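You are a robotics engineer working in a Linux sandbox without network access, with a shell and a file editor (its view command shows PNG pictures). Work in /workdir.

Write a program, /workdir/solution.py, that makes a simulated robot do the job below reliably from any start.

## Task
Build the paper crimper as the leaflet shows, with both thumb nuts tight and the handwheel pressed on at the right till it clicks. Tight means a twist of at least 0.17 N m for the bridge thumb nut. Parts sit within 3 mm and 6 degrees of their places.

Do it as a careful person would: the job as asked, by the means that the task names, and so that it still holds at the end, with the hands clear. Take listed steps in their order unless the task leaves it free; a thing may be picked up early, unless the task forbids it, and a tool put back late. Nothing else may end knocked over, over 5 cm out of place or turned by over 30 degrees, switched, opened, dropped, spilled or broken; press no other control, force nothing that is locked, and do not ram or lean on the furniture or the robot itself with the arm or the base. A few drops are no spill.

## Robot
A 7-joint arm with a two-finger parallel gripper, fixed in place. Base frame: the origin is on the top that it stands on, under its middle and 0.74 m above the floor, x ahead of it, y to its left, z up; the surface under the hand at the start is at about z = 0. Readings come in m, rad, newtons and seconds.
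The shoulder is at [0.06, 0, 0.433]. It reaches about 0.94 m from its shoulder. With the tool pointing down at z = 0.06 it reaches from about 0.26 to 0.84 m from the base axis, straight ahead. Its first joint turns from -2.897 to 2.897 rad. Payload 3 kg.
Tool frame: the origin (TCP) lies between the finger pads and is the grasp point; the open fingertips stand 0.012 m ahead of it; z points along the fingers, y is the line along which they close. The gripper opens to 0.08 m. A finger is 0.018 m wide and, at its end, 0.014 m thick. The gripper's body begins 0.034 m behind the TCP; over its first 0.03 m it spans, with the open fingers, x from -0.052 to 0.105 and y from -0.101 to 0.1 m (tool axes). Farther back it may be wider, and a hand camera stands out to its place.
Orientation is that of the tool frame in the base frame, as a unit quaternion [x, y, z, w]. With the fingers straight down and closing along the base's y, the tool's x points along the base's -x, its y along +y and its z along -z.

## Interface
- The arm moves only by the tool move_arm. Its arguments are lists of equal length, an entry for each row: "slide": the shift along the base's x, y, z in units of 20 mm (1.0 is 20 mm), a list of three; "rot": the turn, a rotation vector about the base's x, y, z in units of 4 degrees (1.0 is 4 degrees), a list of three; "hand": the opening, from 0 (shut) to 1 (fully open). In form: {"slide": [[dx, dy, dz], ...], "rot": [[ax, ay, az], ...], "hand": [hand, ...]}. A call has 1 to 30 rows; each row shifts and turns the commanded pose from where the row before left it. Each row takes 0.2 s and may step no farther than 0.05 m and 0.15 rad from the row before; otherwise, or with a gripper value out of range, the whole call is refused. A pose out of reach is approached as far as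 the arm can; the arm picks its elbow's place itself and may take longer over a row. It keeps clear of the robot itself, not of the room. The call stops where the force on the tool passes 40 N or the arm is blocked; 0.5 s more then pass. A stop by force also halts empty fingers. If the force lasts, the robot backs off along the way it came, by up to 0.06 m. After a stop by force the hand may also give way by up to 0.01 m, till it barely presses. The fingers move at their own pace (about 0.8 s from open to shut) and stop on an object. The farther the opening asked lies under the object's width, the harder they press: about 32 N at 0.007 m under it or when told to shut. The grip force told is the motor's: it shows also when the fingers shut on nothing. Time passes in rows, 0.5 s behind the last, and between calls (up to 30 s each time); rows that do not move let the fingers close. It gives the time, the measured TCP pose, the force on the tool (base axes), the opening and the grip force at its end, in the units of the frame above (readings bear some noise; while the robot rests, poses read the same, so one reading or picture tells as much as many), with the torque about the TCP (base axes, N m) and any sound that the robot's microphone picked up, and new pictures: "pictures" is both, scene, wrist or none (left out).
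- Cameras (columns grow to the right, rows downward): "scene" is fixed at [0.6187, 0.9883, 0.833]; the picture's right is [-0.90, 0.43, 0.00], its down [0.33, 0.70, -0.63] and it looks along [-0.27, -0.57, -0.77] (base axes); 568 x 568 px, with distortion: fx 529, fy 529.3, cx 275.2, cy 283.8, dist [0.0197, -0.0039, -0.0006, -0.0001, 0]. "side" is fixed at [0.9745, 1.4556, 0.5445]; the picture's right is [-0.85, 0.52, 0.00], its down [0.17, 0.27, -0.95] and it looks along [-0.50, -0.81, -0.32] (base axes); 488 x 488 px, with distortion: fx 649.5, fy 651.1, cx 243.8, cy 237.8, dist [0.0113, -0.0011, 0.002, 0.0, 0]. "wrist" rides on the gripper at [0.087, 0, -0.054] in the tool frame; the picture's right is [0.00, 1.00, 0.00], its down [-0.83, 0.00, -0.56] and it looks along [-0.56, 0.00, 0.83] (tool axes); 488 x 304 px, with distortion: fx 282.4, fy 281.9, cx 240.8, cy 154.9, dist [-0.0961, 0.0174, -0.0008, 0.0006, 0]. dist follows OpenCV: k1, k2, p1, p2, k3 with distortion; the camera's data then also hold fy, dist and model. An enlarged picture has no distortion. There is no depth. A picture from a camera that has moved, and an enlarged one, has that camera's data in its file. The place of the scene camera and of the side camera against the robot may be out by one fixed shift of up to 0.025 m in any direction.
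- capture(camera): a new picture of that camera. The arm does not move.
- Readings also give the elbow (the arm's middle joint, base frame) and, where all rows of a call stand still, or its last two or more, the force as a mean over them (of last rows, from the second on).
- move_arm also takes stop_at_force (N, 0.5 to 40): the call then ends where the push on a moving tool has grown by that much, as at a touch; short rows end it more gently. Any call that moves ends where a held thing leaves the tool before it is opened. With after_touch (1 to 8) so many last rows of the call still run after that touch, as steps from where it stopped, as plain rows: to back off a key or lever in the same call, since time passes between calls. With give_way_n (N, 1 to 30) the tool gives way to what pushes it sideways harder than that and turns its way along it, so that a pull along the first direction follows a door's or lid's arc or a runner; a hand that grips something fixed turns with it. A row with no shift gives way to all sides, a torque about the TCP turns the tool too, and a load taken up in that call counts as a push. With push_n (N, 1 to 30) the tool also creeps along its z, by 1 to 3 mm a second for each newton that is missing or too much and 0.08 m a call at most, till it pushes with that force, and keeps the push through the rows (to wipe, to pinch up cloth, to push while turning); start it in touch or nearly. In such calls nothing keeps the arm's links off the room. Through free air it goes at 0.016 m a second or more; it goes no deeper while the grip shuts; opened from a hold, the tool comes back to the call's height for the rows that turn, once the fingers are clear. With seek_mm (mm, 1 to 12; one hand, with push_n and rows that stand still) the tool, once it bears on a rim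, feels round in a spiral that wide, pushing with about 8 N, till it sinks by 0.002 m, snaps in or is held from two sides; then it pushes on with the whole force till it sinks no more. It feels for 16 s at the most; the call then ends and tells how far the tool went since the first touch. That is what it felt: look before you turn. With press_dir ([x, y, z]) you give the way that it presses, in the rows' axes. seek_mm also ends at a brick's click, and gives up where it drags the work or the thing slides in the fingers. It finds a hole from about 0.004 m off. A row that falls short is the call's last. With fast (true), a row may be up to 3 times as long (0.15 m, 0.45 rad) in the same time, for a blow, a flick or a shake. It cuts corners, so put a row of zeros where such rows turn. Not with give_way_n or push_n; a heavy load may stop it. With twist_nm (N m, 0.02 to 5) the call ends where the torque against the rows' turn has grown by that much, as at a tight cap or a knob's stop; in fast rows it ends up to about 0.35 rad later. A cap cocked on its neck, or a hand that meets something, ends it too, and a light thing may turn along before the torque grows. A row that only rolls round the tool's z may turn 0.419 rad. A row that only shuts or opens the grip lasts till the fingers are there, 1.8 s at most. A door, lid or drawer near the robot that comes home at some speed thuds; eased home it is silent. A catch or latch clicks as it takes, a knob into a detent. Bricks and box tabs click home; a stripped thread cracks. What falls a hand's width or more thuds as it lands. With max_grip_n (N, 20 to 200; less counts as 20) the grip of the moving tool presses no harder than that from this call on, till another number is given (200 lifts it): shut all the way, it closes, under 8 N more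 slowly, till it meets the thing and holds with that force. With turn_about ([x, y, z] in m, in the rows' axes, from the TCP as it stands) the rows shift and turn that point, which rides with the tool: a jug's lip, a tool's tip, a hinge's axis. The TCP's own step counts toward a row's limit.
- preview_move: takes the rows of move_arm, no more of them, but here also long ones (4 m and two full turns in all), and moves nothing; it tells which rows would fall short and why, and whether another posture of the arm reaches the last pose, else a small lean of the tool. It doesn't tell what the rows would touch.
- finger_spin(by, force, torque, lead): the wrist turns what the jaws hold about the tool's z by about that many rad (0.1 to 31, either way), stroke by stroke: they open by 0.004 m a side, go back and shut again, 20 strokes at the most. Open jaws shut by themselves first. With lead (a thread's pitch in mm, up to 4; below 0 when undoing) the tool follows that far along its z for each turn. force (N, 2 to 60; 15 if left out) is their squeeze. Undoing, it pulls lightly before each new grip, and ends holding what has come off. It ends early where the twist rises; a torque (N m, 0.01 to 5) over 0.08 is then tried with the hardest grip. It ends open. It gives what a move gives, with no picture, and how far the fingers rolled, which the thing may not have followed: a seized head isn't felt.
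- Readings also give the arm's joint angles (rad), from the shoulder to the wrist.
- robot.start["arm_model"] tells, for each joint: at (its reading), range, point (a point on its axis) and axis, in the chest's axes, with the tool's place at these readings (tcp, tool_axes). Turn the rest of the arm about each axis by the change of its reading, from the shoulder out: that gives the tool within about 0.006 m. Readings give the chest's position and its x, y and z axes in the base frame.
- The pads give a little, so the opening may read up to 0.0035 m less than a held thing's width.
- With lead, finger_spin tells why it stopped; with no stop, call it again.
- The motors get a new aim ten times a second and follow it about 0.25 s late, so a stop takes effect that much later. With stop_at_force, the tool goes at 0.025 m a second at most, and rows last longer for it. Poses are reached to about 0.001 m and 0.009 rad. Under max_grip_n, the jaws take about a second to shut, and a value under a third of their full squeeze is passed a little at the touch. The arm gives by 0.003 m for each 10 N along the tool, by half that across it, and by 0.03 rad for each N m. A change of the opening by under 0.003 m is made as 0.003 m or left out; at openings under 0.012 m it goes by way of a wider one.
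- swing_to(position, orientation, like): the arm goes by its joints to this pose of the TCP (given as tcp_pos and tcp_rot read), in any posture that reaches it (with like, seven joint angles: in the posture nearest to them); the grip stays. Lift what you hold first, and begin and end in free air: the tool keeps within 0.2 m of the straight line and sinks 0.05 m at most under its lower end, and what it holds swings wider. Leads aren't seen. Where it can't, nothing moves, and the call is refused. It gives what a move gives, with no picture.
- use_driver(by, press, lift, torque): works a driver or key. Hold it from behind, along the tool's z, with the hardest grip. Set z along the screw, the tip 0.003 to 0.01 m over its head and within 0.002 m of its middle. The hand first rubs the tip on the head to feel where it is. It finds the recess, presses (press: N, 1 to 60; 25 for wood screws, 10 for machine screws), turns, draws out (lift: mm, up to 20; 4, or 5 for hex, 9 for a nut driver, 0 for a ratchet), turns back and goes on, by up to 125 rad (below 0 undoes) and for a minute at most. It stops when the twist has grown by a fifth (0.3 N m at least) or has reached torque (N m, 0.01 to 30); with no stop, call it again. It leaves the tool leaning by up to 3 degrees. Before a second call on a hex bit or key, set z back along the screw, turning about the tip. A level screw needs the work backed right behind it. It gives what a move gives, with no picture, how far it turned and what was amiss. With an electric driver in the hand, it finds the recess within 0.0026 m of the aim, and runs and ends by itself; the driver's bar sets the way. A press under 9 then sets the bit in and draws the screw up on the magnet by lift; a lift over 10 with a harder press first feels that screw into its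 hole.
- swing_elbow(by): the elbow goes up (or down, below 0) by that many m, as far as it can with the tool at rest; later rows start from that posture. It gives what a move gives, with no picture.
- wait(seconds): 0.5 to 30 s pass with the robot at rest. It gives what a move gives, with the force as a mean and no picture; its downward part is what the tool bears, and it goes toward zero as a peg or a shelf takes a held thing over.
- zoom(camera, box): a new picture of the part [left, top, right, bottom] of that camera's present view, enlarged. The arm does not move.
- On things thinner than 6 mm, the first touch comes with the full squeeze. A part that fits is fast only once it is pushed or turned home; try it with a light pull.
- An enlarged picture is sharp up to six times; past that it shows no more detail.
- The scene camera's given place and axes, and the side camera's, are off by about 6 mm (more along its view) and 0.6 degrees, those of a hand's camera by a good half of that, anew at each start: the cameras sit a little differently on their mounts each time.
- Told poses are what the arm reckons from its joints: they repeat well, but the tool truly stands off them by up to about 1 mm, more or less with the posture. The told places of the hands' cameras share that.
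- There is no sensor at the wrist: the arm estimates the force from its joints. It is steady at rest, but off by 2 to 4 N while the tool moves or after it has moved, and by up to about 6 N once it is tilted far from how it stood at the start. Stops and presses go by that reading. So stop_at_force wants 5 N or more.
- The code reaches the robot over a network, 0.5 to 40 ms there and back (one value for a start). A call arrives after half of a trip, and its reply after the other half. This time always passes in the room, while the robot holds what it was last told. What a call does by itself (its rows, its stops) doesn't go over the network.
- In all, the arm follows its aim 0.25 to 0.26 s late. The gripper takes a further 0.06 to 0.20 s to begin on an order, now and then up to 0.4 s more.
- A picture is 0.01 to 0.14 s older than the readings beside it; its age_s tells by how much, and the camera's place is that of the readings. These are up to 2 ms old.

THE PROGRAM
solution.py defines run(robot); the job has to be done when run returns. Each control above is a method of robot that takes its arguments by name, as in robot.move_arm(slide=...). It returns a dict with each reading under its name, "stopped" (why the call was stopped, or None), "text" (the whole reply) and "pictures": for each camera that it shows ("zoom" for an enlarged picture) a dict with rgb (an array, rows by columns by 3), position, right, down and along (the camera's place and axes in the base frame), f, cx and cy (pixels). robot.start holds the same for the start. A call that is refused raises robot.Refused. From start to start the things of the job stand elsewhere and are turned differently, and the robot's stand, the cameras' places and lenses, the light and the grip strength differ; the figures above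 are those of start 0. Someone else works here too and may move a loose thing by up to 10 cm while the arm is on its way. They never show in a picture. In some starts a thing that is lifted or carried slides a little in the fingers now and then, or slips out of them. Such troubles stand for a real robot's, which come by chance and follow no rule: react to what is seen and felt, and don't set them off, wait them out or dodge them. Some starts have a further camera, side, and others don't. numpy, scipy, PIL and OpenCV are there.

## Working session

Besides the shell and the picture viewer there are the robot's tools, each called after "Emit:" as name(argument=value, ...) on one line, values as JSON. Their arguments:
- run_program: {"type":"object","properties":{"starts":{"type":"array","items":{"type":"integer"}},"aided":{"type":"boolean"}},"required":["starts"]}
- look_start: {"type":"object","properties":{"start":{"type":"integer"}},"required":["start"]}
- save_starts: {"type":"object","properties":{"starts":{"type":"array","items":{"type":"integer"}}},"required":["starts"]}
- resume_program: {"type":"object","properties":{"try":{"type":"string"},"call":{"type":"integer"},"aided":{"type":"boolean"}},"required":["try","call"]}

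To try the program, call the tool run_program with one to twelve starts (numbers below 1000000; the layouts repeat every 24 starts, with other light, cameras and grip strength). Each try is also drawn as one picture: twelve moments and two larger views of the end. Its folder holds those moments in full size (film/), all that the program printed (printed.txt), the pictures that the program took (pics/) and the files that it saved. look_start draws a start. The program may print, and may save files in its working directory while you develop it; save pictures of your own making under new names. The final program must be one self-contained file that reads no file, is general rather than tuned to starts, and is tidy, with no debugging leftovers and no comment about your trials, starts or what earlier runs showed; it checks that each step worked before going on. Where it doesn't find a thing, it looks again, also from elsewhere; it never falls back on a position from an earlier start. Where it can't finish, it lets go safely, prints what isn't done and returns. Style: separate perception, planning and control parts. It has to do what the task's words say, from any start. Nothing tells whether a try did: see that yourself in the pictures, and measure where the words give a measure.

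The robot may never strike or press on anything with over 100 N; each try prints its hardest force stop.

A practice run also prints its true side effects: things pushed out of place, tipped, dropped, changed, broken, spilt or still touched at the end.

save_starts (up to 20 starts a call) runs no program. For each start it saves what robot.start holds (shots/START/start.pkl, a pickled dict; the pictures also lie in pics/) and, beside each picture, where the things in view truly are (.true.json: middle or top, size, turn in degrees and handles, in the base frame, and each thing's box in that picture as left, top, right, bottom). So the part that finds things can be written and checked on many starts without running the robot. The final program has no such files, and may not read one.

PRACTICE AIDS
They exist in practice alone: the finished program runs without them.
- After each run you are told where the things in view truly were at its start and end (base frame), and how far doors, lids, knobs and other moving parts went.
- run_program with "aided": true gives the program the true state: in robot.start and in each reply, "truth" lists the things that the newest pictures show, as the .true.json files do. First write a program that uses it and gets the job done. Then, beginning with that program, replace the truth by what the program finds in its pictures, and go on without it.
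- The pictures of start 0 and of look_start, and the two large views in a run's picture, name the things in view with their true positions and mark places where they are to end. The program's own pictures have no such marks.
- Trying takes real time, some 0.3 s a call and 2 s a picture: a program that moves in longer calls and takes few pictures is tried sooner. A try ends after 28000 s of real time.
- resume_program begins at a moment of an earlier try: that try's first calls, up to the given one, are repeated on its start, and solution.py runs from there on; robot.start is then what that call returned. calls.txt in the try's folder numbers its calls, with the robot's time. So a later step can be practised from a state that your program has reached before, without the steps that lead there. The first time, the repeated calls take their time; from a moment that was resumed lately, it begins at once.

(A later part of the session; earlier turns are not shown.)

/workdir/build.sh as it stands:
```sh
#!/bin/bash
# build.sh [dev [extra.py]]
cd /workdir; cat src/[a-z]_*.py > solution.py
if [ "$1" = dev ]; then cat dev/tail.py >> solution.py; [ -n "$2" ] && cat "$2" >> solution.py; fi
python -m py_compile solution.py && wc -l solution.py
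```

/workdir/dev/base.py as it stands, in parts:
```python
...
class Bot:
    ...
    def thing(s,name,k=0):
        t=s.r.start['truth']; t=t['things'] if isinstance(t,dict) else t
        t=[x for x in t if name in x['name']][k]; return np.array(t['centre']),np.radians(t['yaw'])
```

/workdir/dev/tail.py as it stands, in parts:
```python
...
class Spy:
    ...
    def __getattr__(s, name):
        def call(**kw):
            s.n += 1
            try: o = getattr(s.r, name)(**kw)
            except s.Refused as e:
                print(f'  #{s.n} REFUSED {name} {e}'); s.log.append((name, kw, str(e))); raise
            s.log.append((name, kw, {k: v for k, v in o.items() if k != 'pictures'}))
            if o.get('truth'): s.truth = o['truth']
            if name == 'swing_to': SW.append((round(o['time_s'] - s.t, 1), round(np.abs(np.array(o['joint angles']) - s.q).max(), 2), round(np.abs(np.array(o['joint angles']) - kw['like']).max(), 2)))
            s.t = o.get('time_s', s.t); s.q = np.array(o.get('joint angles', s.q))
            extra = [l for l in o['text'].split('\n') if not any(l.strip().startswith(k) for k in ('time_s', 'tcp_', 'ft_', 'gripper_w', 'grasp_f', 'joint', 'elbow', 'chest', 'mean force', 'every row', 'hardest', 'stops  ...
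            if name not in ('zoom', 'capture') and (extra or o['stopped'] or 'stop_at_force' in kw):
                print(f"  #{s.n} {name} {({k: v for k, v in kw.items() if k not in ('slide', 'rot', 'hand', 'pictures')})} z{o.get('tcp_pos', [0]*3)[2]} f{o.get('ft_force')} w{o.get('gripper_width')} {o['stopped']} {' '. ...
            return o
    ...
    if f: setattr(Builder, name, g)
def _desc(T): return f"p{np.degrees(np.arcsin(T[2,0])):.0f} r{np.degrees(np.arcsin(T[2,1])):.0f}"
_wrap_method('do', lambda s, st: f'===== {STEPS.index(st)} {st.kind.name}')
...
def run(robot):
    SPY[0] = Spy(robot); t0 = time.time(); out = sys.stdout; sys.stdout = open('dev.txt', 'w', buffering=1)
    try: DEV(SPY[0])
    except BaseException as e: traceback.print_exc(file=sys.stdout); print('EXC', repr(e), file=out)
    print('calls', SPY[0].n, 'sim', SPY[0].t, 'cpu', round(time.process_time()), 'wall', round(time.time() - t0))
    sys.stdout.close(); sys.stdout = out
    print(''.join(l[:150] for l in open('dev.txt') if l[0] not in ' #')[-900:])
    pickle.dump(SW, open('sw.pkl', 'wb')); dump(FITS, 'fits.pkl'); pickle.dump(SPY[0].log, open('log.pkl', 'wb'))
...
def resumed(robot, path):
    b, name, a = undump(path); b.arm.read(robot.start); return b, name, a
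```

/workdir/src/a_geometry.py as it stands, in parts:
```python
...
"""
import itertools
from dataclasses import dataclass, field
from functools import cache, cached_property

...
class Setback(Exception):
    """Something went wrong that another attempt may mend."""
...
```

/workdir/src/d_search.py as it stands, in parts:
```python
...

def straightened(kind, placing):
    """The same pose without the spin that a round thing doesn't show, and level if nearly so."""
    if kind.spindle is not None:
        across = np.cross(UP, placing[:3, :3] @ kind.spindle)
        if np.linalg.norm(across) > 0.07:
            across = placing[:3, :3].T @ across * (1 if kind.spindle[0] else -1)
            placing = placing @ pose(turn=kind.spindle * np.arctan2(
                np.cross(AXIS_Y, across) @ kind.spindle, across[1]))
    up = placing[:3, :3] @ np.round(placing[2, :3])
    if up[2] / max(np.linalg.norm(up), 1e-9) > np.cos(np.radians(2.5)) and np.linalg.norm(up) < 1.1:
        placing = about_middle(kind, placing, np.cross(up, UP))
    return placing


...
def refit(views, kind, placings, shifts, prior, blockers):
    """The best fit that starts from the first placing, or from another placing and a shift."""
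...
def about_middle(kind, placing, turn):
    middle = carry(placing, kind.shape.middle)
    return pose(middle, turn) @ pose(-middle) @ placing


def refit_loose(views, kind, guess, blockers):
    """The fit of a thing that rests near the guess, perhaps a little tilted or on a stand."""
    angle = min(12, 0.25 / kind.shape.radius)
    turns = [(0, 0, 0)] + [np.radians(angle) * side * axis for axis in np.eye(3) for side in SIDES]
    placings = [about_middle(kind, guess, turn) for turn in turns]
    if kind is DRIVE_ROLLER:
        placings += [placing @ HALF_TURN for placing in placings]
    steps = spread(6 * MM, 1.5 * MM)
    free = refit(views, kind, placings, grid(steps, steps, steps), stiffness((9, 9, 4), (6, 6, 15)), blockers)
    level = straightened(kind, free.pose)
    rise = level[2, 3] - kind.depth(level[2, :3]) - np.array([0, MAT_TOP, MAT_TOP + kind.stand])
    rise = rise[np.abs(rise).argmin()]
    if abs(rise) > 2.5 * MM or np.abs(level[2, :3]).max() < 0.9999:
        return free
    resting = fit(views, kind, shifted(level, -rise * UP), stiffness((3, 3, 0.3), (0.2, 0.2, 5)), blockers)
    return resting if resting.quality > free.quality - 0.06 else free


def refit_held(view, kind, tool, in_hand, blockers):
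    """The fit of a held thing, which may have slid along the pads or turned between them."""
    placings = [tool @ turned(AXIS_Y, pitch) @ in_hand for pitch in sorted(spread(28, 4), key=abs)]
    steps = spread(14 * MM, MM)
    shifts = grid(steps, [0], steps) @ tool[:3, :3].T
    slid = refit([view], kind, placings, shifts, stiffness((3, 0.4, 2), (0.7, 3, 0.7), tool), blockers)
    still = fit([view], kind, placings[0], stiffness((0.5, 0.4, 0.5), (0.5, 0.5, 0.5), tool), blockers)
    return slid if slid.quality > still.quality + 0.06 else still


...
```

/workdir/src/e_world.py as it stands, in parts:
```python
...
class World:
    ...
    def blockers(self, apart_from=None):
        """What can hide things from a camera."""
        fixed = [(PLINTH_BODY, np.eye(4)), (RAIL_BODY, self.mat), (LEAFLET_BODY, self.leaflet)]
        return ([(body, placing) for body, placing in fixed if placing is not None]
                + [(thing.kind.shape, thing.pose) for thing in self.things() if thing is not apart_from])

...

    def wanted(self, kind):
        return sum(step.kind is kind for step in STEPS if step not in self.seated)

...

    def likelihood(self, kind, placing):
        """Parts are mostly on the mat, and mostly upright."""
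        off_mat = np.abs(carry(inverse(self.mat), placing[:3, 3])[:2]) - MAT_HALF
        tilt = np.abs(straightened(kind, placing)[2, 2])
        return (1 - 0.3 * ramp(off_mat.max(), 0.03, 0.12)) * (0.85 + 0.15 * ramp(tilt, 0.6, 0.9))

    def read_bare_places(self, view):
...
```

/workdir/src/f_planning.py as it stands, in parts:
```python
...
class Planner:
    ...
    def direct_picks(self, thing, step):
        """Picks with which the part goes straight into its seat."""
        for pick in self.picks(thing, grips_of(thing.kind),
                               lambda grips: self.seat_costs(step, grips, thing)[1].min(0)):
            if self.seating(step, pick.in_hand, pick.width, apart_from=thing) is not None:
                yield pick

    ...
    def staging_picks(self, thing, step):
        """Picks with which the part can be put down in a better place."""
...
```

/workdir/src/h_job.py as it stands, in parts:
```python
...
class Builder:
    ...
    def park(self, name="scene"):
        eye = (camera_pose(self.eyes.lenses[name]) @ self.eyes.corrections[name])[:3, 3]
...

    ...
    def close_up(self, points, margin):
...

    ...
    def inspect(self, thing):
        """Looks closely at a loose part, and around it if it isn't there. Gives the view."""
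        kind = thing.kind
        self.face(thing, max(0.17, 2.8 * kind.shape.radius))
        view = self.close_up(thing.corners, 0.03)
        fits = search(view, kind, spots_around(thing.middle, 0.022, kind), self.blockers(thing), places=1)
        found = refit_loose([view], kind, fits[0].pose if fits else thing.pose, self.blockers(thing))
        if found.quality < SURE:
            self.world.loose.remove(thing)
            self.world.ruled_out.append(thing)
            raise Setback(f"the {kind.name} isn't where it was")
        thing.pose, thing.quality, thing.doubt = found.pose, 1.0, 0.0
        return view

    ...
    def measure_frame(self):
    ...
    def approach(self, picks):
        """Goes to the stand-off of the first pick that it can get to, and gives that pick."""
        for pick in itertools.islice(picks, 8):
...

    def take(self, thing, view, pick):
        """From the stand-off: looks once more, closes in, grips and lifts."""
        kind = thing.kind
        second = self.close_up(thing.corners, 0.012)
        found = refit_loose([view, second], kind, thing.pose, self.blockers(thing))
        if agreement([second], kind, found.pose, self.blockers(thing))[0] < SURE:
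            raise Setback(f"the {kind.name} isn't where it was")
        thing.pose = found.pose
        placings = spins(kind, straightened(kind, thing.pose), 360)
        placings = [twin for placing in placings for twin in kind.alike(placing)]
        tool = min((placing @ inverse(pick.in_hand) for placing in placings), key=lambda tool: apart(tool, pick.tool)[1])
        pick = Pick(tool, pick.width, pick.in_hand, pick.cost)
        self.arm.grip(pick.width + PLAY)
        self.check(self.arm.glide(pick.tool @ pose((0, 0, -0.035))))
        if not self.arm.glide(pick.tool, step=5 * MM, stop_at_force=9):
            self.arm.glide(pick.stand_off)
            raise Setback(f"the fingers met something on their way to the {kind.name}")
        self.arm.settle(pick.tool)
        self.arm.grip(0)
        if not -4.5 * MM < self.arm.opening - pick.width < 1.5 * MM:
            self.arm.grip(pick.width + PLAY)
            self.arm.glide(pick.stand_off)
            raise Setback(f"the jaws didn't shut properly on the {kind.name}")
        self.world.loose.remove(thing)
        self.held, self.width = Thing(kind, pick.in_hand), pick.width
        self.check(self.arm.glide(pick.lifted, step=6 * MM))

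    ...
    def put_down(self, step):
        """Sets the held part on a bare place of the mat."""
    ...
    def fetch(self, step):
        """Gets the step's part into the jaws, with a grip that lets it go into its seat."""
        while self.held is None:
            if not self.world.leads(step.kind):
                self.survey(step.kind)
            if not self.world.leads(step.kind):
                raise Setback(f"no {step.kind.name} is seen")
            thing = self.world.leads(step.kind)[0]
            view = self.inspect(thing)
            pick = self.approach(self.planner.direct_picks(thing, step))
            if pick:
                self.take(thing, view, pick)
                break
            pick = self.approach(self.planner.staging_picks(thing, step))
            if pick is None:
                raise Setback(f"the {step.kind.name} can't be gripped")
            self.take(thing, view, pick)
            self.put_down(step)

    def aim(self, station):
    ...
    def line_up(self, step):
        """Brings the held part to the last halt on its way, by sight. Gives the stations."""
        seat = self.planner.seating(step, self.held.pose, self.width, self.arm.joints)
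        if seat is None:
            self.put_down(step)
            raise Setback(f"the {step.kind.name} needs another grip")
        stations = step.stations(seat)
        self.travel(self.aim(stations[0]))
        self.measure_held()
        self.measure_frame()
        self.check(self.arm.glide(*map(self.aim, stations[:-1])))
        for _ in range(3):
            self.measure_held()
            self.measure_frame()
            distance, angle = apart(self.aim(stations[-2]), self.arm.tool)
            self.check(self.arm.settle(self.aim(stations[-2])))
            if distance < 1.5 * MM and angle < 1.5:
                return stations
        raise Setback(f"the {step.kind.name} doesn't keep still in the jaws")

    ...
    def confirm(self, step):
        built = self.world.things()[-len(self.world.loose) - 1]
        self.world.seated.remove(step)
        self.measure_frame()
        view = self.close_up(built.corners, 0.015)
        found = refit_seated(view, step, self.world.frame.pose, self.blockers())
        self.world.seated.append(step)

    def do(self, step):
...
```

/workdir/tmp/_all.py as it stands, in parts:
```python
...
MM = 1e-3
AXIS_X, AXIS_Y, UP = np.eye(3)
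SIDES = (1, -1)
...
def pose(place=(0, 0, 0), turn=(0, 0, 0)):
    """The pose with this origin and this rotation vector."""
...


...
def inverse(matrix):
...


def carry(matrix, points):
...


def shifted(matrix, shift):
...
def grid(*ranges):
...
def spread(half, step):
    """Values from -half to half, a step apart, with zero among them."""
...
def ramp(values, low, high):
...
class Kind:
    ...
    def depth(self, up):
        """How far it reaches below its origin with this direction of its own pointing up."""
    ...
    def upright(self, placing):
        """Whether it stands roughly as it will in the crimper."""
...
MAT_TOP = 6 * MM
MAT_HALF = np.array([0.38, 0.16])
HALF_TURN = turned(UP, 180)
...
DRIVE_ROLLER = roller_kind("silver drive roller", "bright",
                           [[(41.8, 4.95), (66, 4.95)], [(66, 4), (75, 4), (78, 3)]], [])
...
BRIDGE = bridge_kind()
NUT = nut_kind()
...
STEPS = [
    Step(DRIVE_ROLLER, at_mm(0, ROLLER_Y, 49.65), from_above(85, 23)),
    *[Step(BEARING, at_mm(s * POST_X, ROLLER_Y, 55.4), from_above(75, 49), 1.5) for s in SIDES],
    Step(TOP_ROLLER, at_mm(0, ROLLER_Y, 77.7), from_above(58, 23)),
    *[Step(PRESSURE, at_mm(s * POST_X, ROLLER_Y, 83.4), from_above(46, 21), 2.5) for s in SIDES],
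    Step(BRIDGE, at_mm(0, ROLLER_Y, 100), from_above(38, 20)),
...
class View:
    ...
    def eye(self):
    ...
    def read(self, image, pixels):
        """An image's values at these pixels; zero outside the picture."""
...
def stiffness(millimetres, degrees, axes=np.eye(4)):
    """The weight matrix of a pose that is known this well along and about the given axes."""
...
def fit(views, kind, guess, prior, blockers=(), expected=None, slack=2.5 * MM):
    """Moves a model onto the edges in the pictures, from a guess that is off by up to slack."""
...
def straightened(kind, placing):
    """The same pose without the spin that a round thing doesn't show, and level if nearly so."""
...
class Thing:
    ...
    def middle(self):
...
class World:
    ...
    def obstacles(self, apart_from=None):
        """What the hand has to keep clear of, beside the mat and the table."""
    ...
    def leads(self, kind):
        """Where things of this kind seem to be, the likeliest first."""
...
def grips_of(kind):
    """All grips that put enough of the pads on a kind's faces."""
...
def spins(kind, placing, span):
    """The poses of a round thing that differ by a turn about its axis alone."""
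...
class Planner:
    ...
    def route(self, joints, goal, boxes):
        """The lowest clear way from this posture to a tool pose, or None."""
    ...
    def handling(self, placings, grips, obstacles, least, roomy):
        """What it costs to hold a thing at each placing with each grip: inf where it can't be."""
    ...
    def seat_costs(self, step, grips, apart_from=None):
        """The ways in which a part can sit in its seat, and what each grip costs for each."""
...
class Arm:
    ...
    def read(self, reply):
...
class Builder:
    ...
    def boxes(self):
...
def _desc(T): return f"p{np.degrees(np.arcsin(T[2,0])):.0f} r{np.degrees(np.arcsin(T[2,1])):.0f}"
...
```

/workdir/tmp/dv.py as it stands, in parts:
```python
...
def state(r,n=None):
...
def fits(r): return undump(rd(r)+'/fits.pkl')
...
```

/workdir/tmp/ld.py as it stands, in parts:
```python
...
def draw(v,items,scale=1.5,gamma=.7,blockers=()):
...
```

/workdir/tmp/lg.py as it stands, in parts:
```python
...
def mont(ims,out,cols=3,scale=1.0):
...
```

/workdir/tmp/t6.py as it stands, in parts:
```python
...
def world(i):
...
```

```bash
cd /workdir; python - <<'E'
p='src/a_geometry.py'; s=open(p).read()
s=s.replace("import itertools\n","import itertools\nfrom contextlib import contextmanager\n")
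open(p,'w').write(s)
p='src/e_world.py'; s=open(p).read()
s=s.replace('''    def wanted(self, kind):''','''    @contextmanager
    def without(self, things):
        """Leaves these loose things out for a while, to plan as if they were gone."""
        loose, self.loose = self.loose, [thing for thing in self.loose if thing not in things]
        try:
            yield
        finally:
            self.loose = loose

    def neighbours(self, thing, radius):
        """The other loose things near a thing, the nearest first."""
        distances = {other: np.linalg.norm(other.middle - thing.middle) for other in self.loose}
        return [other for other in sorted(self.loose, key=distances.get)
                if other is not thing and distances[other] < radius]

    def wanted(self, kind):''')
open(p,'w').write(s)
p='src/f_planning.py'; s=open(p).read()
s=s.rstrip('\n')+'''

    def hindrance(self, thing, step):
        """The loose neighbour that has to go before a thing can be gripped, or None."""
        near = self.world.neighbours(thing, 0.2)
        for gone in [[other] for other in near] + [near] * (len(near) > 1):
            with self.world.without(gone):
                if any(self.direct_picks(thing, step)) or any(self.staging_picks(thing, step)):
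                    return gone[0]
        return None


'''
open(p,'w').write(s)
p='src/h_job.py'; s=open(p).read()
s=s.replace('''            pick = self.approach(self.planner.staging_picks(thing, step))
            if pick is None:
                raise Setback(f"the {step.kind.name} can't be gripped")
            self.take(thing, view, pick)
            self.put_down(step)
''','''            if self.stage(thing, view):
                continue
            other = self.planner.hindrance(thing, step)
            if other is None or not self.stage(other, self.inspect(other)):
                raise Setback(f"the {step.kind.name} can't be gripped")

    def stage(self, thing, view):
        step = next(step for step in STEPS if step.kind is thing.kind and step not in self.world.seated)
        pick = self.approach(self.planner.staging_picks(thing, step))
        if pick is not None:
            self.take(thing, view, pick)
            self.put_down(step)
        return pick is not None
''')
open(p,'w').write(s)
p='dev/tail.py'; s=open(p).read()
s=s.replace("""{({k: v for k, v in kw.items() if k not in ('slide', 'rot', 'hand', 'pictures')})}""","""{({k: v for k, v in kw.items() if k not in ('slide', 'rot', 'hand', 'pictures', 'position', 'like', 'orientation')})}""")
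s=s.replace("'hardest', 'stops so far'","'hardest', 'stops so far', 'joints allow', 'stopped'")
s=s.replace("{o['stopped']} {' '","{str(o['stopped'])[:110]} {' '")
s=s.replace("except BaseException as e: traceback.print_exc(file=sys.stdout); print('EXC', repr(e), file=out)","except BaseException as e: print(' ' + traceback.format_exc().replace('\\n', '\\n ')); print('EXC', repr(e))")
open(p,'w').write(s)
E
cat > dev/r1.py <<'E'
def DEV(robot):
    b, name, a = resumed(robot, '/workdir/runs/012_start6/state_165.pkl')
    for step in STEPS[4:]: b.do(step)
    b.park()
E
./build.sh dev dev/r1.py; grep -n "^ *16[3-7]" runs/012_start6/calls.txt | cut -c1-150
```

```text
2121 solution.py
163:163 254.8 s move_arm
164:164 254.8 s zoom
165:165 255.1 s zoom
166:166 258.7 s swing_to
167:167 258.8 s zoom
```

Emit:
resume_program(try="012_start6", call=165)

```text
start 6: the program ran to its end; ended at 462 s after 154 calls; force stops 0; side effects: none; picture: runs/013_start6/film.png
truly, at the start (base frame, m): paper crimper frame middle [0.481, 0.141, 0.064], turned 94.0 degrees; silver drive roller middle [0.592, 0.366, 0.024], turned -55.0 degrees; gold top roller middle [0.276, 0.05, 0.024], turned -44.0 degrees; white bearing block middle [0.308, -0.097, 0.02], turned -11.0 degrees; black pressure block middle [0.266, -0.032, 0.014], turned 51.0 degrees; white bearing block middle [0.677, 0.278, 0.02], turned -45.0 degrees; black pressure block middle [0.788, 0.344, 0.014], turned -174.0 degrees; silver bridge middle [0.424, -0.071, 0.017], turned 45.0 degrees; black feed plate middle [0.686, 0.191, 0.02], turned 45.0 degrees; bridge thumb nut middle [0.251, -0.091, 0.012], turned -86.0 degrees; bridge thumb nut middle [0.636, 0.332, 0.012], turned -44.0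 degrees; black handwheel middle [0.761, 0.266, 0.034], turned -136.0 degrees; paper crimper leaflet middle [0.312, 0.365, 0.133], turned 53.0 degrees; blue project board middle [0.509, 0.127, 0.011], turned 45.0 degrees
truly, at the end (base frame, m): paper crimper frame middle [0.481, 0.141, 0.064], turned 94.0 degrees; silver drive roller middle [0.463, 0.147, 0.056], turned 4.0 degrees; gold top roller middle [0.463, 0.139, 0.084], turned 4.0 degrees; white bearing block middle [0.459, 0.19, 0.076], turned 94.0 degrees; black pressure block middle [0.467, 0.088, 0.098], turned 95.0 degrees; white bearing block middle [0.467, 0.088, 0.076], turned -86.0 degrees; black pressure block middle [0.459, 0.191, 0.098], turned -86.0 degrees; silver bridge middle [0.463, 0.14, 0.11], turned 95.0 degrees; black feed plate middle [0.686, 0.191, 0.02], turned 45.0 degrees; bridge thumb nut middle [0.251, -0.091, 0.012], turned -86.0 degrees; bridge thumb nut middle [0.663, 0.324, 0.012], turned -50.0 degrees; black handwheel middle [0.535, 0.296, 0.031], turned 120.0 degrees; paper crimper leaflet middle [0.312, 0.365, 0.133], turned 53.0 degrees; blue project board middle [0.509, 0.127, 0.011], turned 45.0 degrees
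silver bridge: the frame isn't where it was
silver bridge: the silver bridge isn't where it was
silver bridge: the silver bridge can't be gripped
EXC Setback('given up')
calls 154 sim 462.1 cpu 49 wall 249
```

```bash
cd /workdir; cut -c1-200 runs/013_start6/dev.txt | grep -v "^ [ A-Z]*File\|^    "
```

```text
#0 t0 do ===== 4 black pressure block
  #2 [0] loose block q0.94 (s0.90 c0.99 v1.00) d-0.2 0.1 -0.7 -0.2 -0.1 0.1 at [787.7 344.2  11.3]
  #4 [1] loose handwheel q0.67 (s0.52 c0.89 v1.00) d0.2 -0.1 0.4 -2.8 -2.9 -0.1 at [761.5 266.4  33.8]
#8 t267 take handwheel p-0 r-0 w50 [0. 0.] c0.0
  #9 [2] loose handwheel q0.74 (s0.63 c0.95 v1.00) d0.6 -0.4 0.2 0.0 -0.0 0.1 at [762.1 266.   34. ]
  #12 move_arm {'stop_at_force': 9} z0.0345 f[-1.7, 1.1, 0.0] w0.0601 None 
#16 t277 put_down 
  #17 [3] held handwheel q0.76 (s0.71 c0.98 v0.70) d0.2 -0.3 0.2 0.0 -0.1 0.2
  #21 [4] held handwheel q0.73 (s0.69 c0.98 v0.70) d0.8 0.6 0.8 0.0 0.2 0.1
  #23 move_arm {'stop_at_force': 7} z0.0314 f[-0.9, 0.1, -0.7] w0.049 None 
  #29 [5] loose block q0.97 (s0.94 c1.00 v1.00) d0.4 0.2 1.8 0.1 -0.1 -0.0 at [788.3 343.8  13.9]
#31 t301 take black pressure block p-20 r-0 w28 [-0. 10.] c1.8
  #32 [6] loose block q0.92 (s0.88 c1.00 v1.00) d0.2 0.1 0.7 -0.0 0.1 0.1 at [788.5 343.9  14.6]
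  #35 move_arm {'stop_at_force': 9} z0.0232 f[-1.3, 1.9, -2.2] w0.0381 None 
#39 t311 put_down 
  #40 [7] held block q1.00 (s1.00 c1.00 v0.05) d0.3 0.0 0.4 0.0 -0.1 -0.0
  #44 [8] held block q0.98 (s0.98 c1.00 v0.86) d0.0 -0.7 0.2 0.4 0.0 -0.1
  #46 move_arm {'stop_at_force': 7} z0.0241 f[-1.1, 1.7, 2.2] w0.0273 None 
  #52 [9] loose block q0.85 (s0.76 c1.00 v1.00) d-0.1 0.0 -0.5 -0.0 0.1 0.0 at [634.8  86.2  11.2]
#56 t334 take black pressure block p-0 r-0 w16 [ 0. 14.] c1.3
  #57 [10] loose block q0.84 (s0.74 c1.00 v1.00) d0.8 -0.3 3.5 1.4 0.9 -0.4 at [635.5  85.9  14.7]
  #60 move_arm {'stop_at_force': 9} z0.0279 f[-0.3, -0.3, 1.1] w0.0264 None 
  #68 [11] held block q0.95 (s0.92 c1.00 v0.32) d-0.0 -0.4 0.0 -0.3 -0.0 -0.4
  #69 [12] frame frame q0.74 (s0.82 c0.67 v0.63) d0.1 -0.0 -0.4 0.1 -0.1 0.1
  #71 [13] held block q0.94 (s0.90 c1.00 v0.12) d0.2 0.3 0.2 0.1 -0.1 0.1
  #72 [14] frame frame q0.71 (s0.81 c0.65 v0.49) d-0.1 -0.1 -0.3 0.0 0.1 0.1
#73 t352 insert 
  #74 move_arm {'stop_at_force': 12} z0.1148 f[-0.9, 1.1, 0.5] w0.0146 None 
  #77 [15] frame frame q0.75 (s0.83 c0.67 v0.62) d0.2 -0.1 -0.1 -0.0 -0.1 -0.0
  #78 [16] seated block q0.95 (s0.93 c0.88 v0.40) d0.4 -0.3 -0.1 0.1 1.0 -0.1
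#78 t358 do ===== 5 black pressure block
  #82 [17] loose block q0.92 (s0.88 c1.00 v1.00) d0.1 0.1 1.3 0.5 -0.7 -0.0 at [266.6 -32.7  14. ]
#84 t368 take black pressure block p-20 r0 w16 [ 0. 15.] c3.1
  #85 [18] loose block q0.88 (s0.81 c1.00 v1.00) d0.1 0.1 0.1 -0.0 -0.1 0.2 at [266.7 -32.6  14. ]
  #88 move_arm {'stop_at_force': 9} z0.0284 f[-0.5, 0.3, -0.1] w0.0257 None 
  #96 [19] held block q0.86 (s0.83 c1.00 v0.77) d-0.2 -0.1 -0.0 -0.0 0.0 -0.1
  #97 [20] frame frame q0.77 (s0.76 c0.76 v0.57) d-1.0 0.3 0.1 -0.1 0.0 -0.1
  #99 [21] held block q0.92 (s0.91 c1.00 v0.73) d-0.2 0.1 -0.3 0.1 -0.7 0.2
  #100 [22] frame frame q0.80 (s0.73 c0.81 v0.57) d0.1 -0.1 0.2 -0.1 -0.0 0.0
#101 t386 insert 
  #102 move_arm {'stop_at_force': 12} z0.1128 f[-0.8, 2.5, 0.2] w0.0149 None 
  #105 [23] frame frame q0.71 (s0.70 c0.74 v0.56) d-0.1 -0.3 0.2 -0.0 0.0 -0.0
  #106 [24] seated block q0.93 (s0.91 c0.89 v0.79) d-0.6 0.1 -0.1 0.1 0.7 0.8
#106 t392 do ===== 6 silver bridge
  #110 [25] loose bridge q0.99 (s0.99 c0.96 v1.00) d0.1 -0.1 0.1 -0.1 -0.3 -0.1 at [425.1 -70.8  17. ]
#112 t401 take silver bridge p-0 r0 w54 [0. 6.] c0.5
  #113 [26] loose bridge q0.95 (s0.92 c0.97 v0.94) d-0.0 -0.1 -0.0 -0.1 -0.0 0.1 at [425.1 -70.9  17. ]
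  #116 move_arm {'stop_at_force': 9} z0.0229 f[-0.7, 1.8, 1.8] w0.0639 None 
  #124 [27] held bridge q0.90 (s0.88 c0.97 v0.67) d0.6 -0.7 5.4 -0.0 -0.3 -0.2
  #125 [28] frame frame q0.85 (s0.80 c0.80 v0.21) d0.8 0.2 0.2 0.0 0.1 -0.0
  #127 [29] held bridge q0.89 (s0.85 c0.97 v0.67) d-0.1 0.1 -0.0 0.1 0.0 0.1
  #128 [30] frame frame q0.81 (s0.82 c0.74 v0.25) d-0.3 0.3 0.1 0.3 0.1 0.3
#129 t421 insert 
  #130 move_arm {'stop_at_force': 12} z0.1223 f[-2.5, -0.1, -0.3] w0.0533 None 
  #133 [31] frame frame q0.23 (s0.36 c0.37 v0.67) d0.2 -0.2 -0.1 -0.0 -0.0 -0.3
silver bridge: the frame isn't where it was
#133 t427 survey 
  #143 [32] loose bridge q0.44 (s0.41 c0.99 v0.93) d0.7 0.6 -0.2 -3.4 1.1 -0.3 at [210.9  94.1   8. ]
silver bridge: the silver bridge isn't where it was
#143 t444 survey 
  #154 [33] loose bridge q0.57 (s0.52 c0.98 v0.95) d-3.5 -3.1 1.7 -0.9 3.4 -1.2 at [375.7 262.8  12.8]
silver bridge: the silver bridge can't be gripped
 Traceback (most recent call last):
 <run_path>.Setback: given up
 
EXC Setback('given up')
calls 154 sim 462.1 cpu 49 wall 249
```

```bash
cd /workdir; tail -3 runs/013_start6/calls.txt; sed -n 295,300p runs/013_start6/calls.txt; ls runs/013_start6/*.pkl | tr '\n' ' '; python - <<'E'
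p='src/h_job.py'; s=open(p).read()
s=s.replace('''        self.world.seated.remove(step)
        self.measure_frame()
        view = self.close_up(built.corners, 0.015)
''','''        self.measure_frame()
        view = self.close_up(built.corners, 0.015)
        self.world.seated.remove(step)
''')
open(p,'w').write(s)
E
cat > dev/r1.py <<'E'
def DEV(robot):
    b, name, a = resumed(robot, '/workdir/runs/013_start6/state_106.pkl')
    b.world.loose = [t for t in b.world.loose if t.kind is not BRIDGE]
    b.world.seated.append(STEPS[6]); b.arm.asked = b.arm.opening
    for step in STEPS[7:]: b.do(step)
    b.park()
E
./build.sh dev dev/r1.py
```

```text
317 460.4 s swing_to
318 462.1 s move_arm
319 462.1 s zoom
295 424.0 s move_arm
296 425.2 s move_arm
297 426.7 s move_arm
298 426.7 s zoom
299 429.6 s swing_to
300 429.6 s capture
runs/013_start6/fits.pkl runs/013_start6/log.pkl runs/013_start6/state_0.pkl runs/013_start6/state_106.pkl runs/013_start6/state_78.pkl runs/013_start6/sw.pkl 2123 solution.py
```

Emit:
resume_program(try="013_start6", call=298)

```text
start 6: the program ran to its end; ended at 436 s after 7 calls; force stops 0; side effects: none; picture: runs/014_start6/film.png
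truly, at the start (base frame, m): paper crimper frame middle [0.481, 0.141, 0.064], turned 94.0 degrees; silver drive roller middle [0.592, 0.366, 0.024], turned -55.0 degrees; gold top roller middle [0.276, 0.05, 0.024], turned -44.0 degrees; white bearing block middle [0.308, -0.097, 0.02], turned -11.0 degrees; black pressure block middle [0.266, -0.032, 0.014], turned 51.0 degrees; white bearing block middle [0.677, 0.278, 0.02], turned -45.0 degrees; black pressure block middle [0.788, 0.344, 0.014], turned -174.0 degrees; silver bridge middle [0.424, -0.071, 0.017], turned 45.0 degrees; black feed plate middle [0.686, 0.191, 0.02], turned 45.0 degrees; bridge thumb nut middle [0.251, -0.091, 0.012], turned -86.0 degrees; bridge thumb nut middle [0.636, 0.332, 0.012], turned -44.0 degrees; black handwheel middle [0.761, 0.266, 0.034], turned -136.0 degrees; paper crimper leaflet middle [0.312, 0.365, 0.133], turned 53.0 degrees; blue project board middle [0.509, 0.127, 0.011], turned 45.0 degrees
truly, at the end (base frame, m): paper crimper frame middle [0.481, 0.141, 0.064], turned 94.0 degrees; silver drive roller middle [0.463, 0.147, 0.056], turned 4.0 degrees; gold top roller middle [0.463, 0.139, 0.084], turned 4.0 degrees; white bearing block middle [0.459, 0.19, 0.076], turned 94.0 degrees; black pressure block middle [0.467, 0.088, 0.098], turned 95.0 degrees; white bearing block middle [0.467, 0.088, 0.076], turned -86.0 degrees; black pressure block middle [0.459, 0.19, 0.098], turned -86.0 degrees; silver bridge middle [0.463, 0.14, 0.11], turned 95.0 degrees; black feed plate middle [0.686, 0.191, 0.02], turned 45.0 degrees; bridge thumb nut middle [0.251, -0.091, 0.012], turned -86.0 degrees; bridge thumb nut middle [0.663, 0.324, 0.012], turned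 -50.0 degrees; black handwheel middle [0.535, 0.296, 0.031], turned 120.0 degrees; blue project board middle [0.509, 0.127, 0.011], turned 45.0 degrees
thumb nut: the thumb nut can't be gripped
thumb nut: the thumb nut can't be gripped
thumb nut: the thumb nut can't be gripped
EXC Setback('given up')
calls 7 sim 435.5 cpu 3 wall 7
```

```bash
cd /workdir; cut -c1-200 runs/014_start6/dev.txt | grep -v "^ [ A-Z]*File\|^    "; cd tmp; cat > d1.py <<'E'
from dv import *
b,name,a=state(14)
st=a[0]; P=b.planner
for th in b.world.leads(st.kind):
  print(th.middle, th.pose.round(2), th.doubt)
  for nm,g in (('direct',P.direct_picks),('staging',P.staging_picks)):
    t=time.time()
    for p in itertools.islice(g(th,st),4):
        print(nm,_desc(p.tool),p.width,p.cost, P.route(b.arm.joints,p.stand_off,b.boxes()) is not None)
    print(time.time()-t)
  g=grips_of(st.kind); c=P.handling(spins(NUT,straightened(st.kind,th.pose),180),g,b.world.obstacles(th),1.5*MM,8*MM); print(np.isfinite(c).sum())
print(np.isfinite(P.seat_costs(st,g)[1]).sum())
for t in b.world.loose: print(t.kind.name,t.middle.round(3),t.doubt)
E
python d1.py
```

```text
#0 t0 do ===== 7 thumb nut
  #3 [0] loose nut q0.67 (s0.52 c0.90 v1.00) d-0.8 0.0 -7.5 -1.2 8.9 12.5 at [251.8 -91.4   6. ]
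thumb nut: the thumb nut can't be gripped
  #5 [1] loose nut q0.66 (s0.55 c0.80 v1.00) d-0.9 -0.1 -7.6 -1.7 8.2 1.6 at [251.9 -91.3   6. ]
thumb nut: the thumb nut can't be gripped
  #7 [2] loose nut q0.67 (s0.56 c0.80 v1.00) d-0.9 -0.1 -7.6 -0.3 8.2 -9.8 at [251.9 -91.3   6. ]
thumb nut: the thumb nut can't be gripped
 Traceback (most recent call last):
 <run_path>.Setback: given up
 
EXC Setback('given up')
calls 7 sim 435.5 cpu 3 wall 7
[ 0.25072993 -0.09194903  0.01167732] [[ 0.99 -0.11  0.03  0.25]
 [ 0.11  0.99  0.02 -0.09]
 [-0.03 -0.01  1.    0.01]
 [ 0.    0.    0.    1.  ]] 0.003
0.35933375358581543Traceback (most recent call last):
  File "/workdir/tmp/d1.py", line 9, in <module>
    print(nm,_desc(p.tool),p.width,p.cost, P.route(b.arm.joints,p.stand_off,b.boxes()) is not None)
             ^^^^^
NameError: name '_desc' is not defined
```

```bash
cd /workdir/tmp; sed -i 's/^def _desc/def desc/; s/{_desc(/{desc(/' ../dev/tail.py; sed -i 's/_desc/desc/' d1.py; python d1.py | head -20; python - <<'E'
from dv import *
F=fits(14); name,views,kind,T,B,a=F[0]
v=views[0]; im=draw(v,[(kind,T)],1.0,.7,B); raw=draw(v,[],1.0,.7,B)
mont([raw,im],'a.png',2)
E
```

```text
[ 0.25072993 -0.09194903  0.01167732] [[ 0.99 -0.11  0.03  0.25]
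 [ 0.11  0.99  0.02 -0.09]
 [-0.03 -0.01  1.    0.01]
 [ 0.    0.    0.    1.  ]] 0.003
0.38640570640563965
staging p-20 r0 0.025 2.7096118764588044 True
staging p20 r-0 0.025 2.71109671420541 True
staging p-20 r0 0.025 2.726298886409468 True
staging p20 r-0 0.025 2.72780777569023 True
1.7113711833953857
194
[0.66397506 0.32445436 0.01146435] [[ 1.   -0.03  0.07  0.66]
 [ 0.02  1.    0.03  0.32]
 [-0.07 -0.03  1.    0.01]
 [ 0.    0.    0.    1.  ]] 0.003
direct p-4 r0 0.025 1.0002071933650354 True
direct p4 r-0 0.025 1.000207199662934 True
direct p4 r1 0.025 1.0822924893132682 True
direct p-4 r1 0.025 1.0882231054873714 True
0.49056243896484375
```

View /workdir/tmp/a.png

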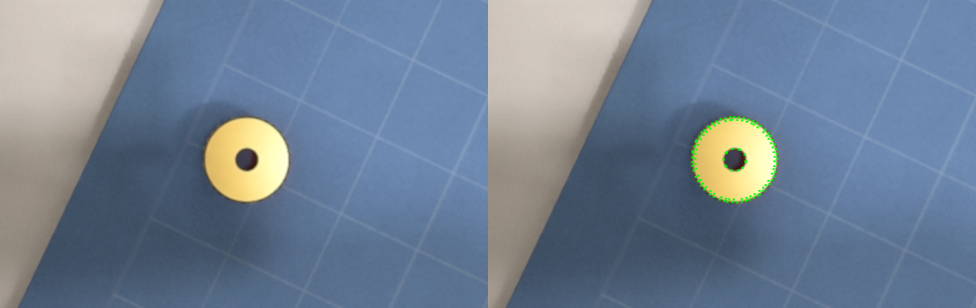

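```bash
cd /workdir; python - <<'E'
p='src/d_search.py'; s=open(p).read()
a=s.index('def refit_loose'); b=s.index('def refit_held')
s=s[:a]+'''def refit_loose(views, kind, guess, floors, blockers):
    """The fit of a thing near the guess: at rest on one of the floors, unless it is clearly not."""
    angle = min(12, 0.25 / kind.shape.radius)
    turns = [(0, 0, 0)] + [np.radians(angle) * side * axis for axis in np.eye(3) for side in SIDES]
    placings = [about_middle(kind, guess, turn) for turn in turns]
    if kind is DRIVE_ROLLER:
        placings += [placing @ HALF_TURN for placing in placings]
    steps = spread(6 * MM, 1.5 * MM)
    free = refit(views, kind, placings, grid(steps, steps, steps), stiffness((9, 9, 4), (6, 6, 15)), blockers)
    level = straightened(kind, free.pose, 15)
    ray = carry(level, kind.shape.middle) - views[-1].eye
    rises = level[2, 3] - kind.depth(level[2, :3]) - np.array(floors)
    resting = [fit(views, kind, shifted(level, -rise * ray / min(ray[2], -0.05)),
                   stiffness((3, 3, 0.2), (0.2, 0.2, 5)), blockers) for rise in rises]
    return max([free, *resting], key=lambda found: found.quality - 0.07 * (found is free))


'''+s[b:]
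s=s.replace('def straightened(kind, placing):','def straightened(kind, placing, degrees=2.5):').replace('np.cos(np.radians(2.5)) and np.linalg.norm(up) < 1.1:\n        placing = about_middle(kind, placing, np.cross(up, UP))','np.cos(np.radians(degrees)) and np.linalg.norm(up) < 1.1:\n        placing = about_middle(kind, placing, np.cross(up, UP))')
open(p,'w').write(s)
p='src/e_world.py'; s=open(p).read()
s=s.replace('''    def likelihood(self, kind, placing):
        """Parts are mostly on the mat, and mostly upright."""
        off_mat = np.abs(carry(inverse(self.mat), placing[:3, 3])[:2]) - MAT_HALF
        tilt = np.abs(straightened(kind, placing)[2, 2])
        return (1 - 0.3 * ramp(off_mat.max(), 0.03, 0.12)) * (0.85 + 0.15 * ramp(tilt, 0.6, 0.9))
''','''    def off_mat(self, place):
        return (np.abs(carry(inverse(self.mat), place)[:2]) - MAT_HALF).max()

    def floors(self, thing):
        """The heights on which a thing may rest where it is."""
        outside = self.off_mat(thing.middle)
        on_mat = {MAT_TOP, MAT_TOP + thing.kind.stand}
        return [0.0] * int(outside > -0.012) + sorted(on_mat) * int(outside < 0.012)

    def likelihood(self, kind, placing):
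        """Parts are mostly on the mat, and mostly upright."""
        return (1 - 0.3 * ramp(self.off_mat(placing[:3, 3]), 0.03, 0.12)) * (0.85 + 0.15 * kind.upright(placing))
''')
open(p,'w').write(s)
p='src/h_job.py'; s=open(p).read()
s=s.replace("fits[0].pose if fits else thing.pose, self.blockers(thing))","fits[0].pose if fits else thing.pose, self.world.floors(thing), self.blockers(thing))")
s=s.replace("refit_loose([view, second], kind, thing.pose, self","refit_loose([view, second], kind, thing.pose, self.world.floors(thing), self")
open(p,'w').write(s)
E
./build.sh dev dev/r1.py
```

```text
2129 solution.py
```

Emit:
resume_program(try="013_start6", call=298)

```text
start 6: the program ran to its end; ended at 1009 s after 132 calls; force stops 0; side effects: crimp wheel is still touched; picture: runs/015_start6/film.png
truly, at the start (base frame, m): paper crimper frame middle [0.481, 0.141, 0.064], turned 94.0 degrees; silver drive roller middle [0.592, 0.366, 0.024], turned -55.0 degrees; gold top roller middle [0.276, 0.05, 0.024], turned -44.0 degrees; white bearing block middle [0.308, -0.097, 0.02], turned -11.0 degrees; black pressure block middle [0.266, -0.032, 0.014], turned 51.0 degrees; white bearing block middle [0.677, 0.278, 0.02], turned -45.0 degrees; black pressure block middle [0.788, 0.344, 0.014], turned -174.0 degrees; silver bridge middle [0.424, -0.071, 0.017], turned 45.0 degrees; black feed plate middle [0.686, 0.191, 0.02], turned 45.0 degrees; bridge thumb nut middle [0.251, -0.091, 0.012], turned -86.0 degrees; bridge thumb nut middle [0.636, 0.332, 0.012], turned -44.0 degrees; black handwheel middle [0.761, 0.266, 0.034], turned -136.0 degrees; paper crimper leaflet middle [0.312, 0.365, 0.133], turned 53.0 degrees;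 blue project board middle [0.509, 0.127, 0.011], turned 45.0 degrees
truly, at the end (base frame, m): paper crimper frame middle [0.481, 0.14, 0.064], turned 94.0 degrees; silver drive roller middle [0.463, 0.146, 0.056], turned 4.0 degrees; gold top roller middle [0.463, 0.139, 0.084], turned 4.0 degrees; white bearing block middle [0.459, 0.19, 0.076], turned 94.0 degrees; white bearing block middle [0.467, 0.088, 0.076], turned -86.0 degrees; silver bridge middle [0.463, 0.139, 0.11], turned 95.0 degrees; black feed plate middle [0.513, 0.143, 0.063], turned 94.0 degrees; bridge thumb nut middle [0.44, 0.188, 0.119], turned 0.0 degrees; bridge thumb nut middle [0.486, 0.09, 0.119], turned -21.0 degrees; black handwheel middle [0.454, 0.247, 0.151], turned 4.0 degrees; paper crimper leaflet middle [0.312, 0.365, 0.133], turned 53.0 degrees; blue project board middle [0.509, 0.127, 0.011], turned 45.0 degrees
handwheel: the frame isn't where it was
handwheel: the frame isn't where it was
handwheel: the frame isn't where it was
EXC Setback('given up')
calls 132 sim 1008.3 cpu 26 wall 998
```

```bash
cd /workdir; cat > dt <<'E'
#!/bin/bash
# dt RUN [width]
cut -c1-${2:-200} $(ls -d /workdir/runs/$(printf %03d $1)_* | tail -1)/dev.txt | grep -v "^ [ A-Z]*File\|^     "
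E
chmod +x dt; ./dt 15 500
```

```text
#0 t0 do ===== 7 thumb nut
  #3 [0] loose nut q0.69 (s0.54 c0.90 v1.00) d-0.9 0.0 -1.5 -0.0 8.8 0.9 at [251.9 -91.3  12. ]
#5 t439 take thumb nut p-20 r-0 w25 [-0. 12.] c2.7
  #6 [1] loose nut q0.79 (s0.68 c0.93 v1.00) d-0.0 0.1 0.4 0.0 0.1 0.9 at [251.8 -91.2  12.4]
  #9 move_arm {'stop_at_force': 9} z0.0237 f[-0.8, 0.3, 0.7] w0.0357 None 
#13 t448 put_down 
  #14 [2] held nut q0.74 (s0.62 c0.90 v0.90) d0.3 -0.1 0.5 -0.2 0.1 0.1
  #18 [3] held nut q0.74 (s0.60 c0.91 v0.91) d-0.1 -0.2 -0.2 -0.1 -0.1 0.0
  #20 move_arm {'stop_at_force': 7} z0.0238 f[0.6, 2.0, 2.5] w0.0236 None 
  #24 [4] loose nut q0.80 (s0.67 c0.97 v1.00) d-0.2 0.2 -0.4 -0.4 -0.3 -4.1 at [ 363.7 -177.8   12. ]
#26 t463 take thumb nut p-0 r0 w25 [ 0. 10.] c1.0
  #27 [5] loose nut q0.83 (s0.73 c0.97 v1.00) d0.4 -0.2 0.6 0.0 -0.0 0.1 at [ 364.2 -177.9   12.6]
  #30 move_arm {'stop_at_force': 9} z0.023 f[-1.8, 1.2, 0.9] w0.0347 None 
  #38 [6] held nut q0.82 (s0.71 c0.99 v0.91) d0.3 0.2 0.6 0.1 0.4 0.0
  #39 [7] frame frame q0.72 (s0.80 c0.66 v0.51) d0.5 0.4 -0.1 0.1 0.2 -0.0
  #41 [8] held nut q0.80 (s0.67 c0.99 v0.91) d0.1 0.0 0.2 -0.1 0.3 0.0
  #42 [9] frame frame q0.76 (s0.82 c0.69 v0.48) d0.1 -0.1 -0.0 0.0 0.0 -0.0
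#43 t482 screw 
  #44 move_arm {'stop_at_force': 6} z0.1364 f[-1.3, 2.4, -0.4] w0.0236 stopped in row 6: the force on the tool changed by as much as was asked; the commanded pose now lies on the ro 
  #45 finger_spin {'by': 31, 'force': 15, 'torque': 0.26, 'lead': 1.0} z0.1332 f[-0.8, 0.9, -0.8] w0.0378 None fingers rolled: 21.118 strokes: 7
  #46 finger_spin {'by': 31, 'force': 15, 'torque': 0.26, 'lead': 1.0} z0.1316 f[-0.9, 1.9, -0.3] w0.0378 None fingers rolled: 15.882 strokes: 6
  #47 finger_spin {'by': 31, 'force': 15, 'torque': 0.26, 'lead': 1.0} z0.1317 f[0.4, 0.4, -1.9] w0.0369 None fingers rolled: 11.502 strokes: 8
  #48 finger_spin {'by': 31, 'force': 15, 'torque': 0.26, 'lead': 1.0} z0.1322 f[-0.6, 0.3, -0.8] w0.0381 None fingers rolled: 16.755 strokes: 6
  #51 [10] frame frame q0.67 (s0.68 c0.71 v0.51) d-0.3 0.1 -0.0 -0.0 -0.0 0.0
  #52 [11] seated nut q0.80 (s0.73 c0.99 v1.00) d-0.1 0.0 -0.0 -0.3 -0.4 0.1
#52 t758 do ===== 8 thumb nut
  #54 [12] loose nut q0.70 (s0.55 c0.92 v1.00) d0.0 0.3 -0.3 3.0 -0.2 2.9 at [664.7 323.4  12. ]
#56 t767 take thumb nut p0 r0 w25 [ 0. 10.] c0.8
  #57 [13] loose nut q0.79 (s0.67 c0.95 v1.00) d-0.1 0.1 0.3 0.1 0.0 -1.1 at [664.6 323.5  12.3]
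  #60 move_arm {'stop_at_force': 9} z0.0226 f[0.1, 1.9, 0.6] w0.035 None 
  #68 [14] held nut q0.75 (s0.60 c0.98 v0.91) d-0.0 -0.3 -0.0 0.2 0.2 -0.0
  #69 [15] frame frame q0.84 (s0.78 c0.82 v0.59) d0.2 -0.3 0.0 0.0 -0.0 0.0
  #71 [16] held nut q0.77 (s0.63 c0.99 v0.88) d-0.3 -0.5 -0.4 0.0 0.1 -0.0
  #72 [17] frame frame q0.85 (s0.79 c0.85 v0.57) d0.1 0.1 0.0 -0.0 -0.0 -0.0
#73 t785 screw 
  #74 move_arm {'stop_at_force': 6} z0.1354 f[0.0, 2.2, -1.6] w0.0239 None 
  #75 finger_spin {'by': 31, 'force': 15, 'torque': 0.26, 'lead': 1.0} z0.1324 f[-0.8, 0.6, 0.6] w0.0381 None fingers rolled: 20.42 strokes: 7
  #76 finger_spin {'by': 31, 'force': 15, 'torque': 0.26, 'lead': 1.0} z0.1292 f[-0.9, 1.8, -0.4] w0.0378 None fingers rolled: 15.708 strokes: 6
  #77 finger_spin {'by': 31, 'force': 15, 'torque': 0.26, 'lead': 1.0} z0.1288 f[-1.0, 0.0, -0.2] w0.0378 the twist at the wrist rose to the torque asked for fingers rolled: 2.67 strokes: 3
  #80 [18] frame frame q0.51 (s0.90 c0.36 v0.30) d-0.3 -0.7 0.1 0.0 -0.1 -0.0
  #81 [19] seated nut q0.81 (s0.73 c0.98 v1.00) d-0.1 0.1 -0.3 0.0 -0.1 -0.1
#81 t945 do ===== 9 feed plate
  #84 [20] loose plate q0.91 (s0.85 c0.95 v1.00) d0.0 -0.0 -0.1 -0.1 -0.7 0.1 at [686.8 190.7  18.5]
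#86 t957 take feed plate p-10 r0 w56 [0. 3.] c0.4
  #87 [21] loose plate q0.84 (s0.77 c0.96 v1.00) d-0.0 0.2 0.5 0.0 -0.0 -0.1 at [686.8 190.9  19.1]
  #90 move_arm {'stop_at_force': 9} z0.0295 f[-1.2, 1.2, -0.4] w0.0657 None 
  #98 [22] held plate q0.78 (s0.75 c0.98 v0.92) d-0.3 -0.0 -0.1 -0.1 -0.0 -0.4
  #99 [23] frame frame q0.91 (s0.87 c0.89 v0.55) d-0.1 0.4 0.1 0.1 -0.1 -0.2
  #101 [24] held plate q0.80 (s0.76 c0.90 v0.96) d-0.0 -0.3 0.3 0.3 -0.0 0.1
  #102 [25] frame frame q0.88 (s0.82 c0.88 v0.39) d-0.0 0.1 -0.1 0.1 0.0 0.1
#103 t977 insert 
  #104 move_arm {'stop_at_force': 12} z0.0738 f[-0.3, 0.8, 1.1] w0.0552 None 
  #107 [26] frame frame q0.65 (s0.79 c0.59 v0.40) d0.1 -0.1 0.0 -0.1 -0.1 -0.1
  #108 [27] seated plate q0.82 (s0.76 c0.95 v1.00) d0.5 0.1 0.2 -1.4 0.3 -0.1
#108 t983 do ===== 10 handwheel
  #112 [28] loose handwheel q0.67 (s0.53 c0.91 v1.00) d-0.0 -0.0 -0.4 -0.3 -0.4 0.0 at [535.6 295.6  30.8]
#114 t990 take handwheel p10 r-0 w50 [-0.  6.] c0.6
  #115 [29] loose handwheel q0.70 (s0.55 c0.93 v1.00) d-0.1 0.1 0.3 0.0 -0.0 0.0 at [535.5 295.7  31.1]
  #118 move_arm {'stop_at_force': 9} z0.0365 f[-0.3, -0.5, 0.1] w0.0605 None 
  #125 [30] held handwheel q0.72 (s0.68 c1.00 v0.80) d-1.5 -0.7 0.1 -0.1 -0.5 -0.0
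  #126 [31] frame frame q0.37 (s1.00 c0.17 v0.03) d0.0 0.3 0.0 0.0 -0.0 -0.1
handwheel: the frame isn't where it was
  #128 [32] held handwheel q0.73 (s0.69 c1.00 v0.82) d0.0 0.2 0.2 -0.0 -0.0 -0.0
  #129 [33] frame frame q0.35 (s0.96 c0.16 v0.04) d0.3 0.5 -0.3 -0.0 0.0 0.2
handwheel: the frame isn't where it was
  #131 [34] held handwheel q0.73 (s0.69 c1.00 v0.83) d-0.1 0.0 0.0 0.0 -0.1 -0.1
  #132 [35] frame frame q0.35 (s0.97 c0.16 v0.04) d0.4 0.5 -0.3 -0.0 0.0 0.2
handwheel: the frame isn't where it was
 Traceback (most recent call last):
 <run_path>.Setback: given up
 
EXC Setback('given up')
calls 132 sim 1008.3 cpu 26 wall 998
```

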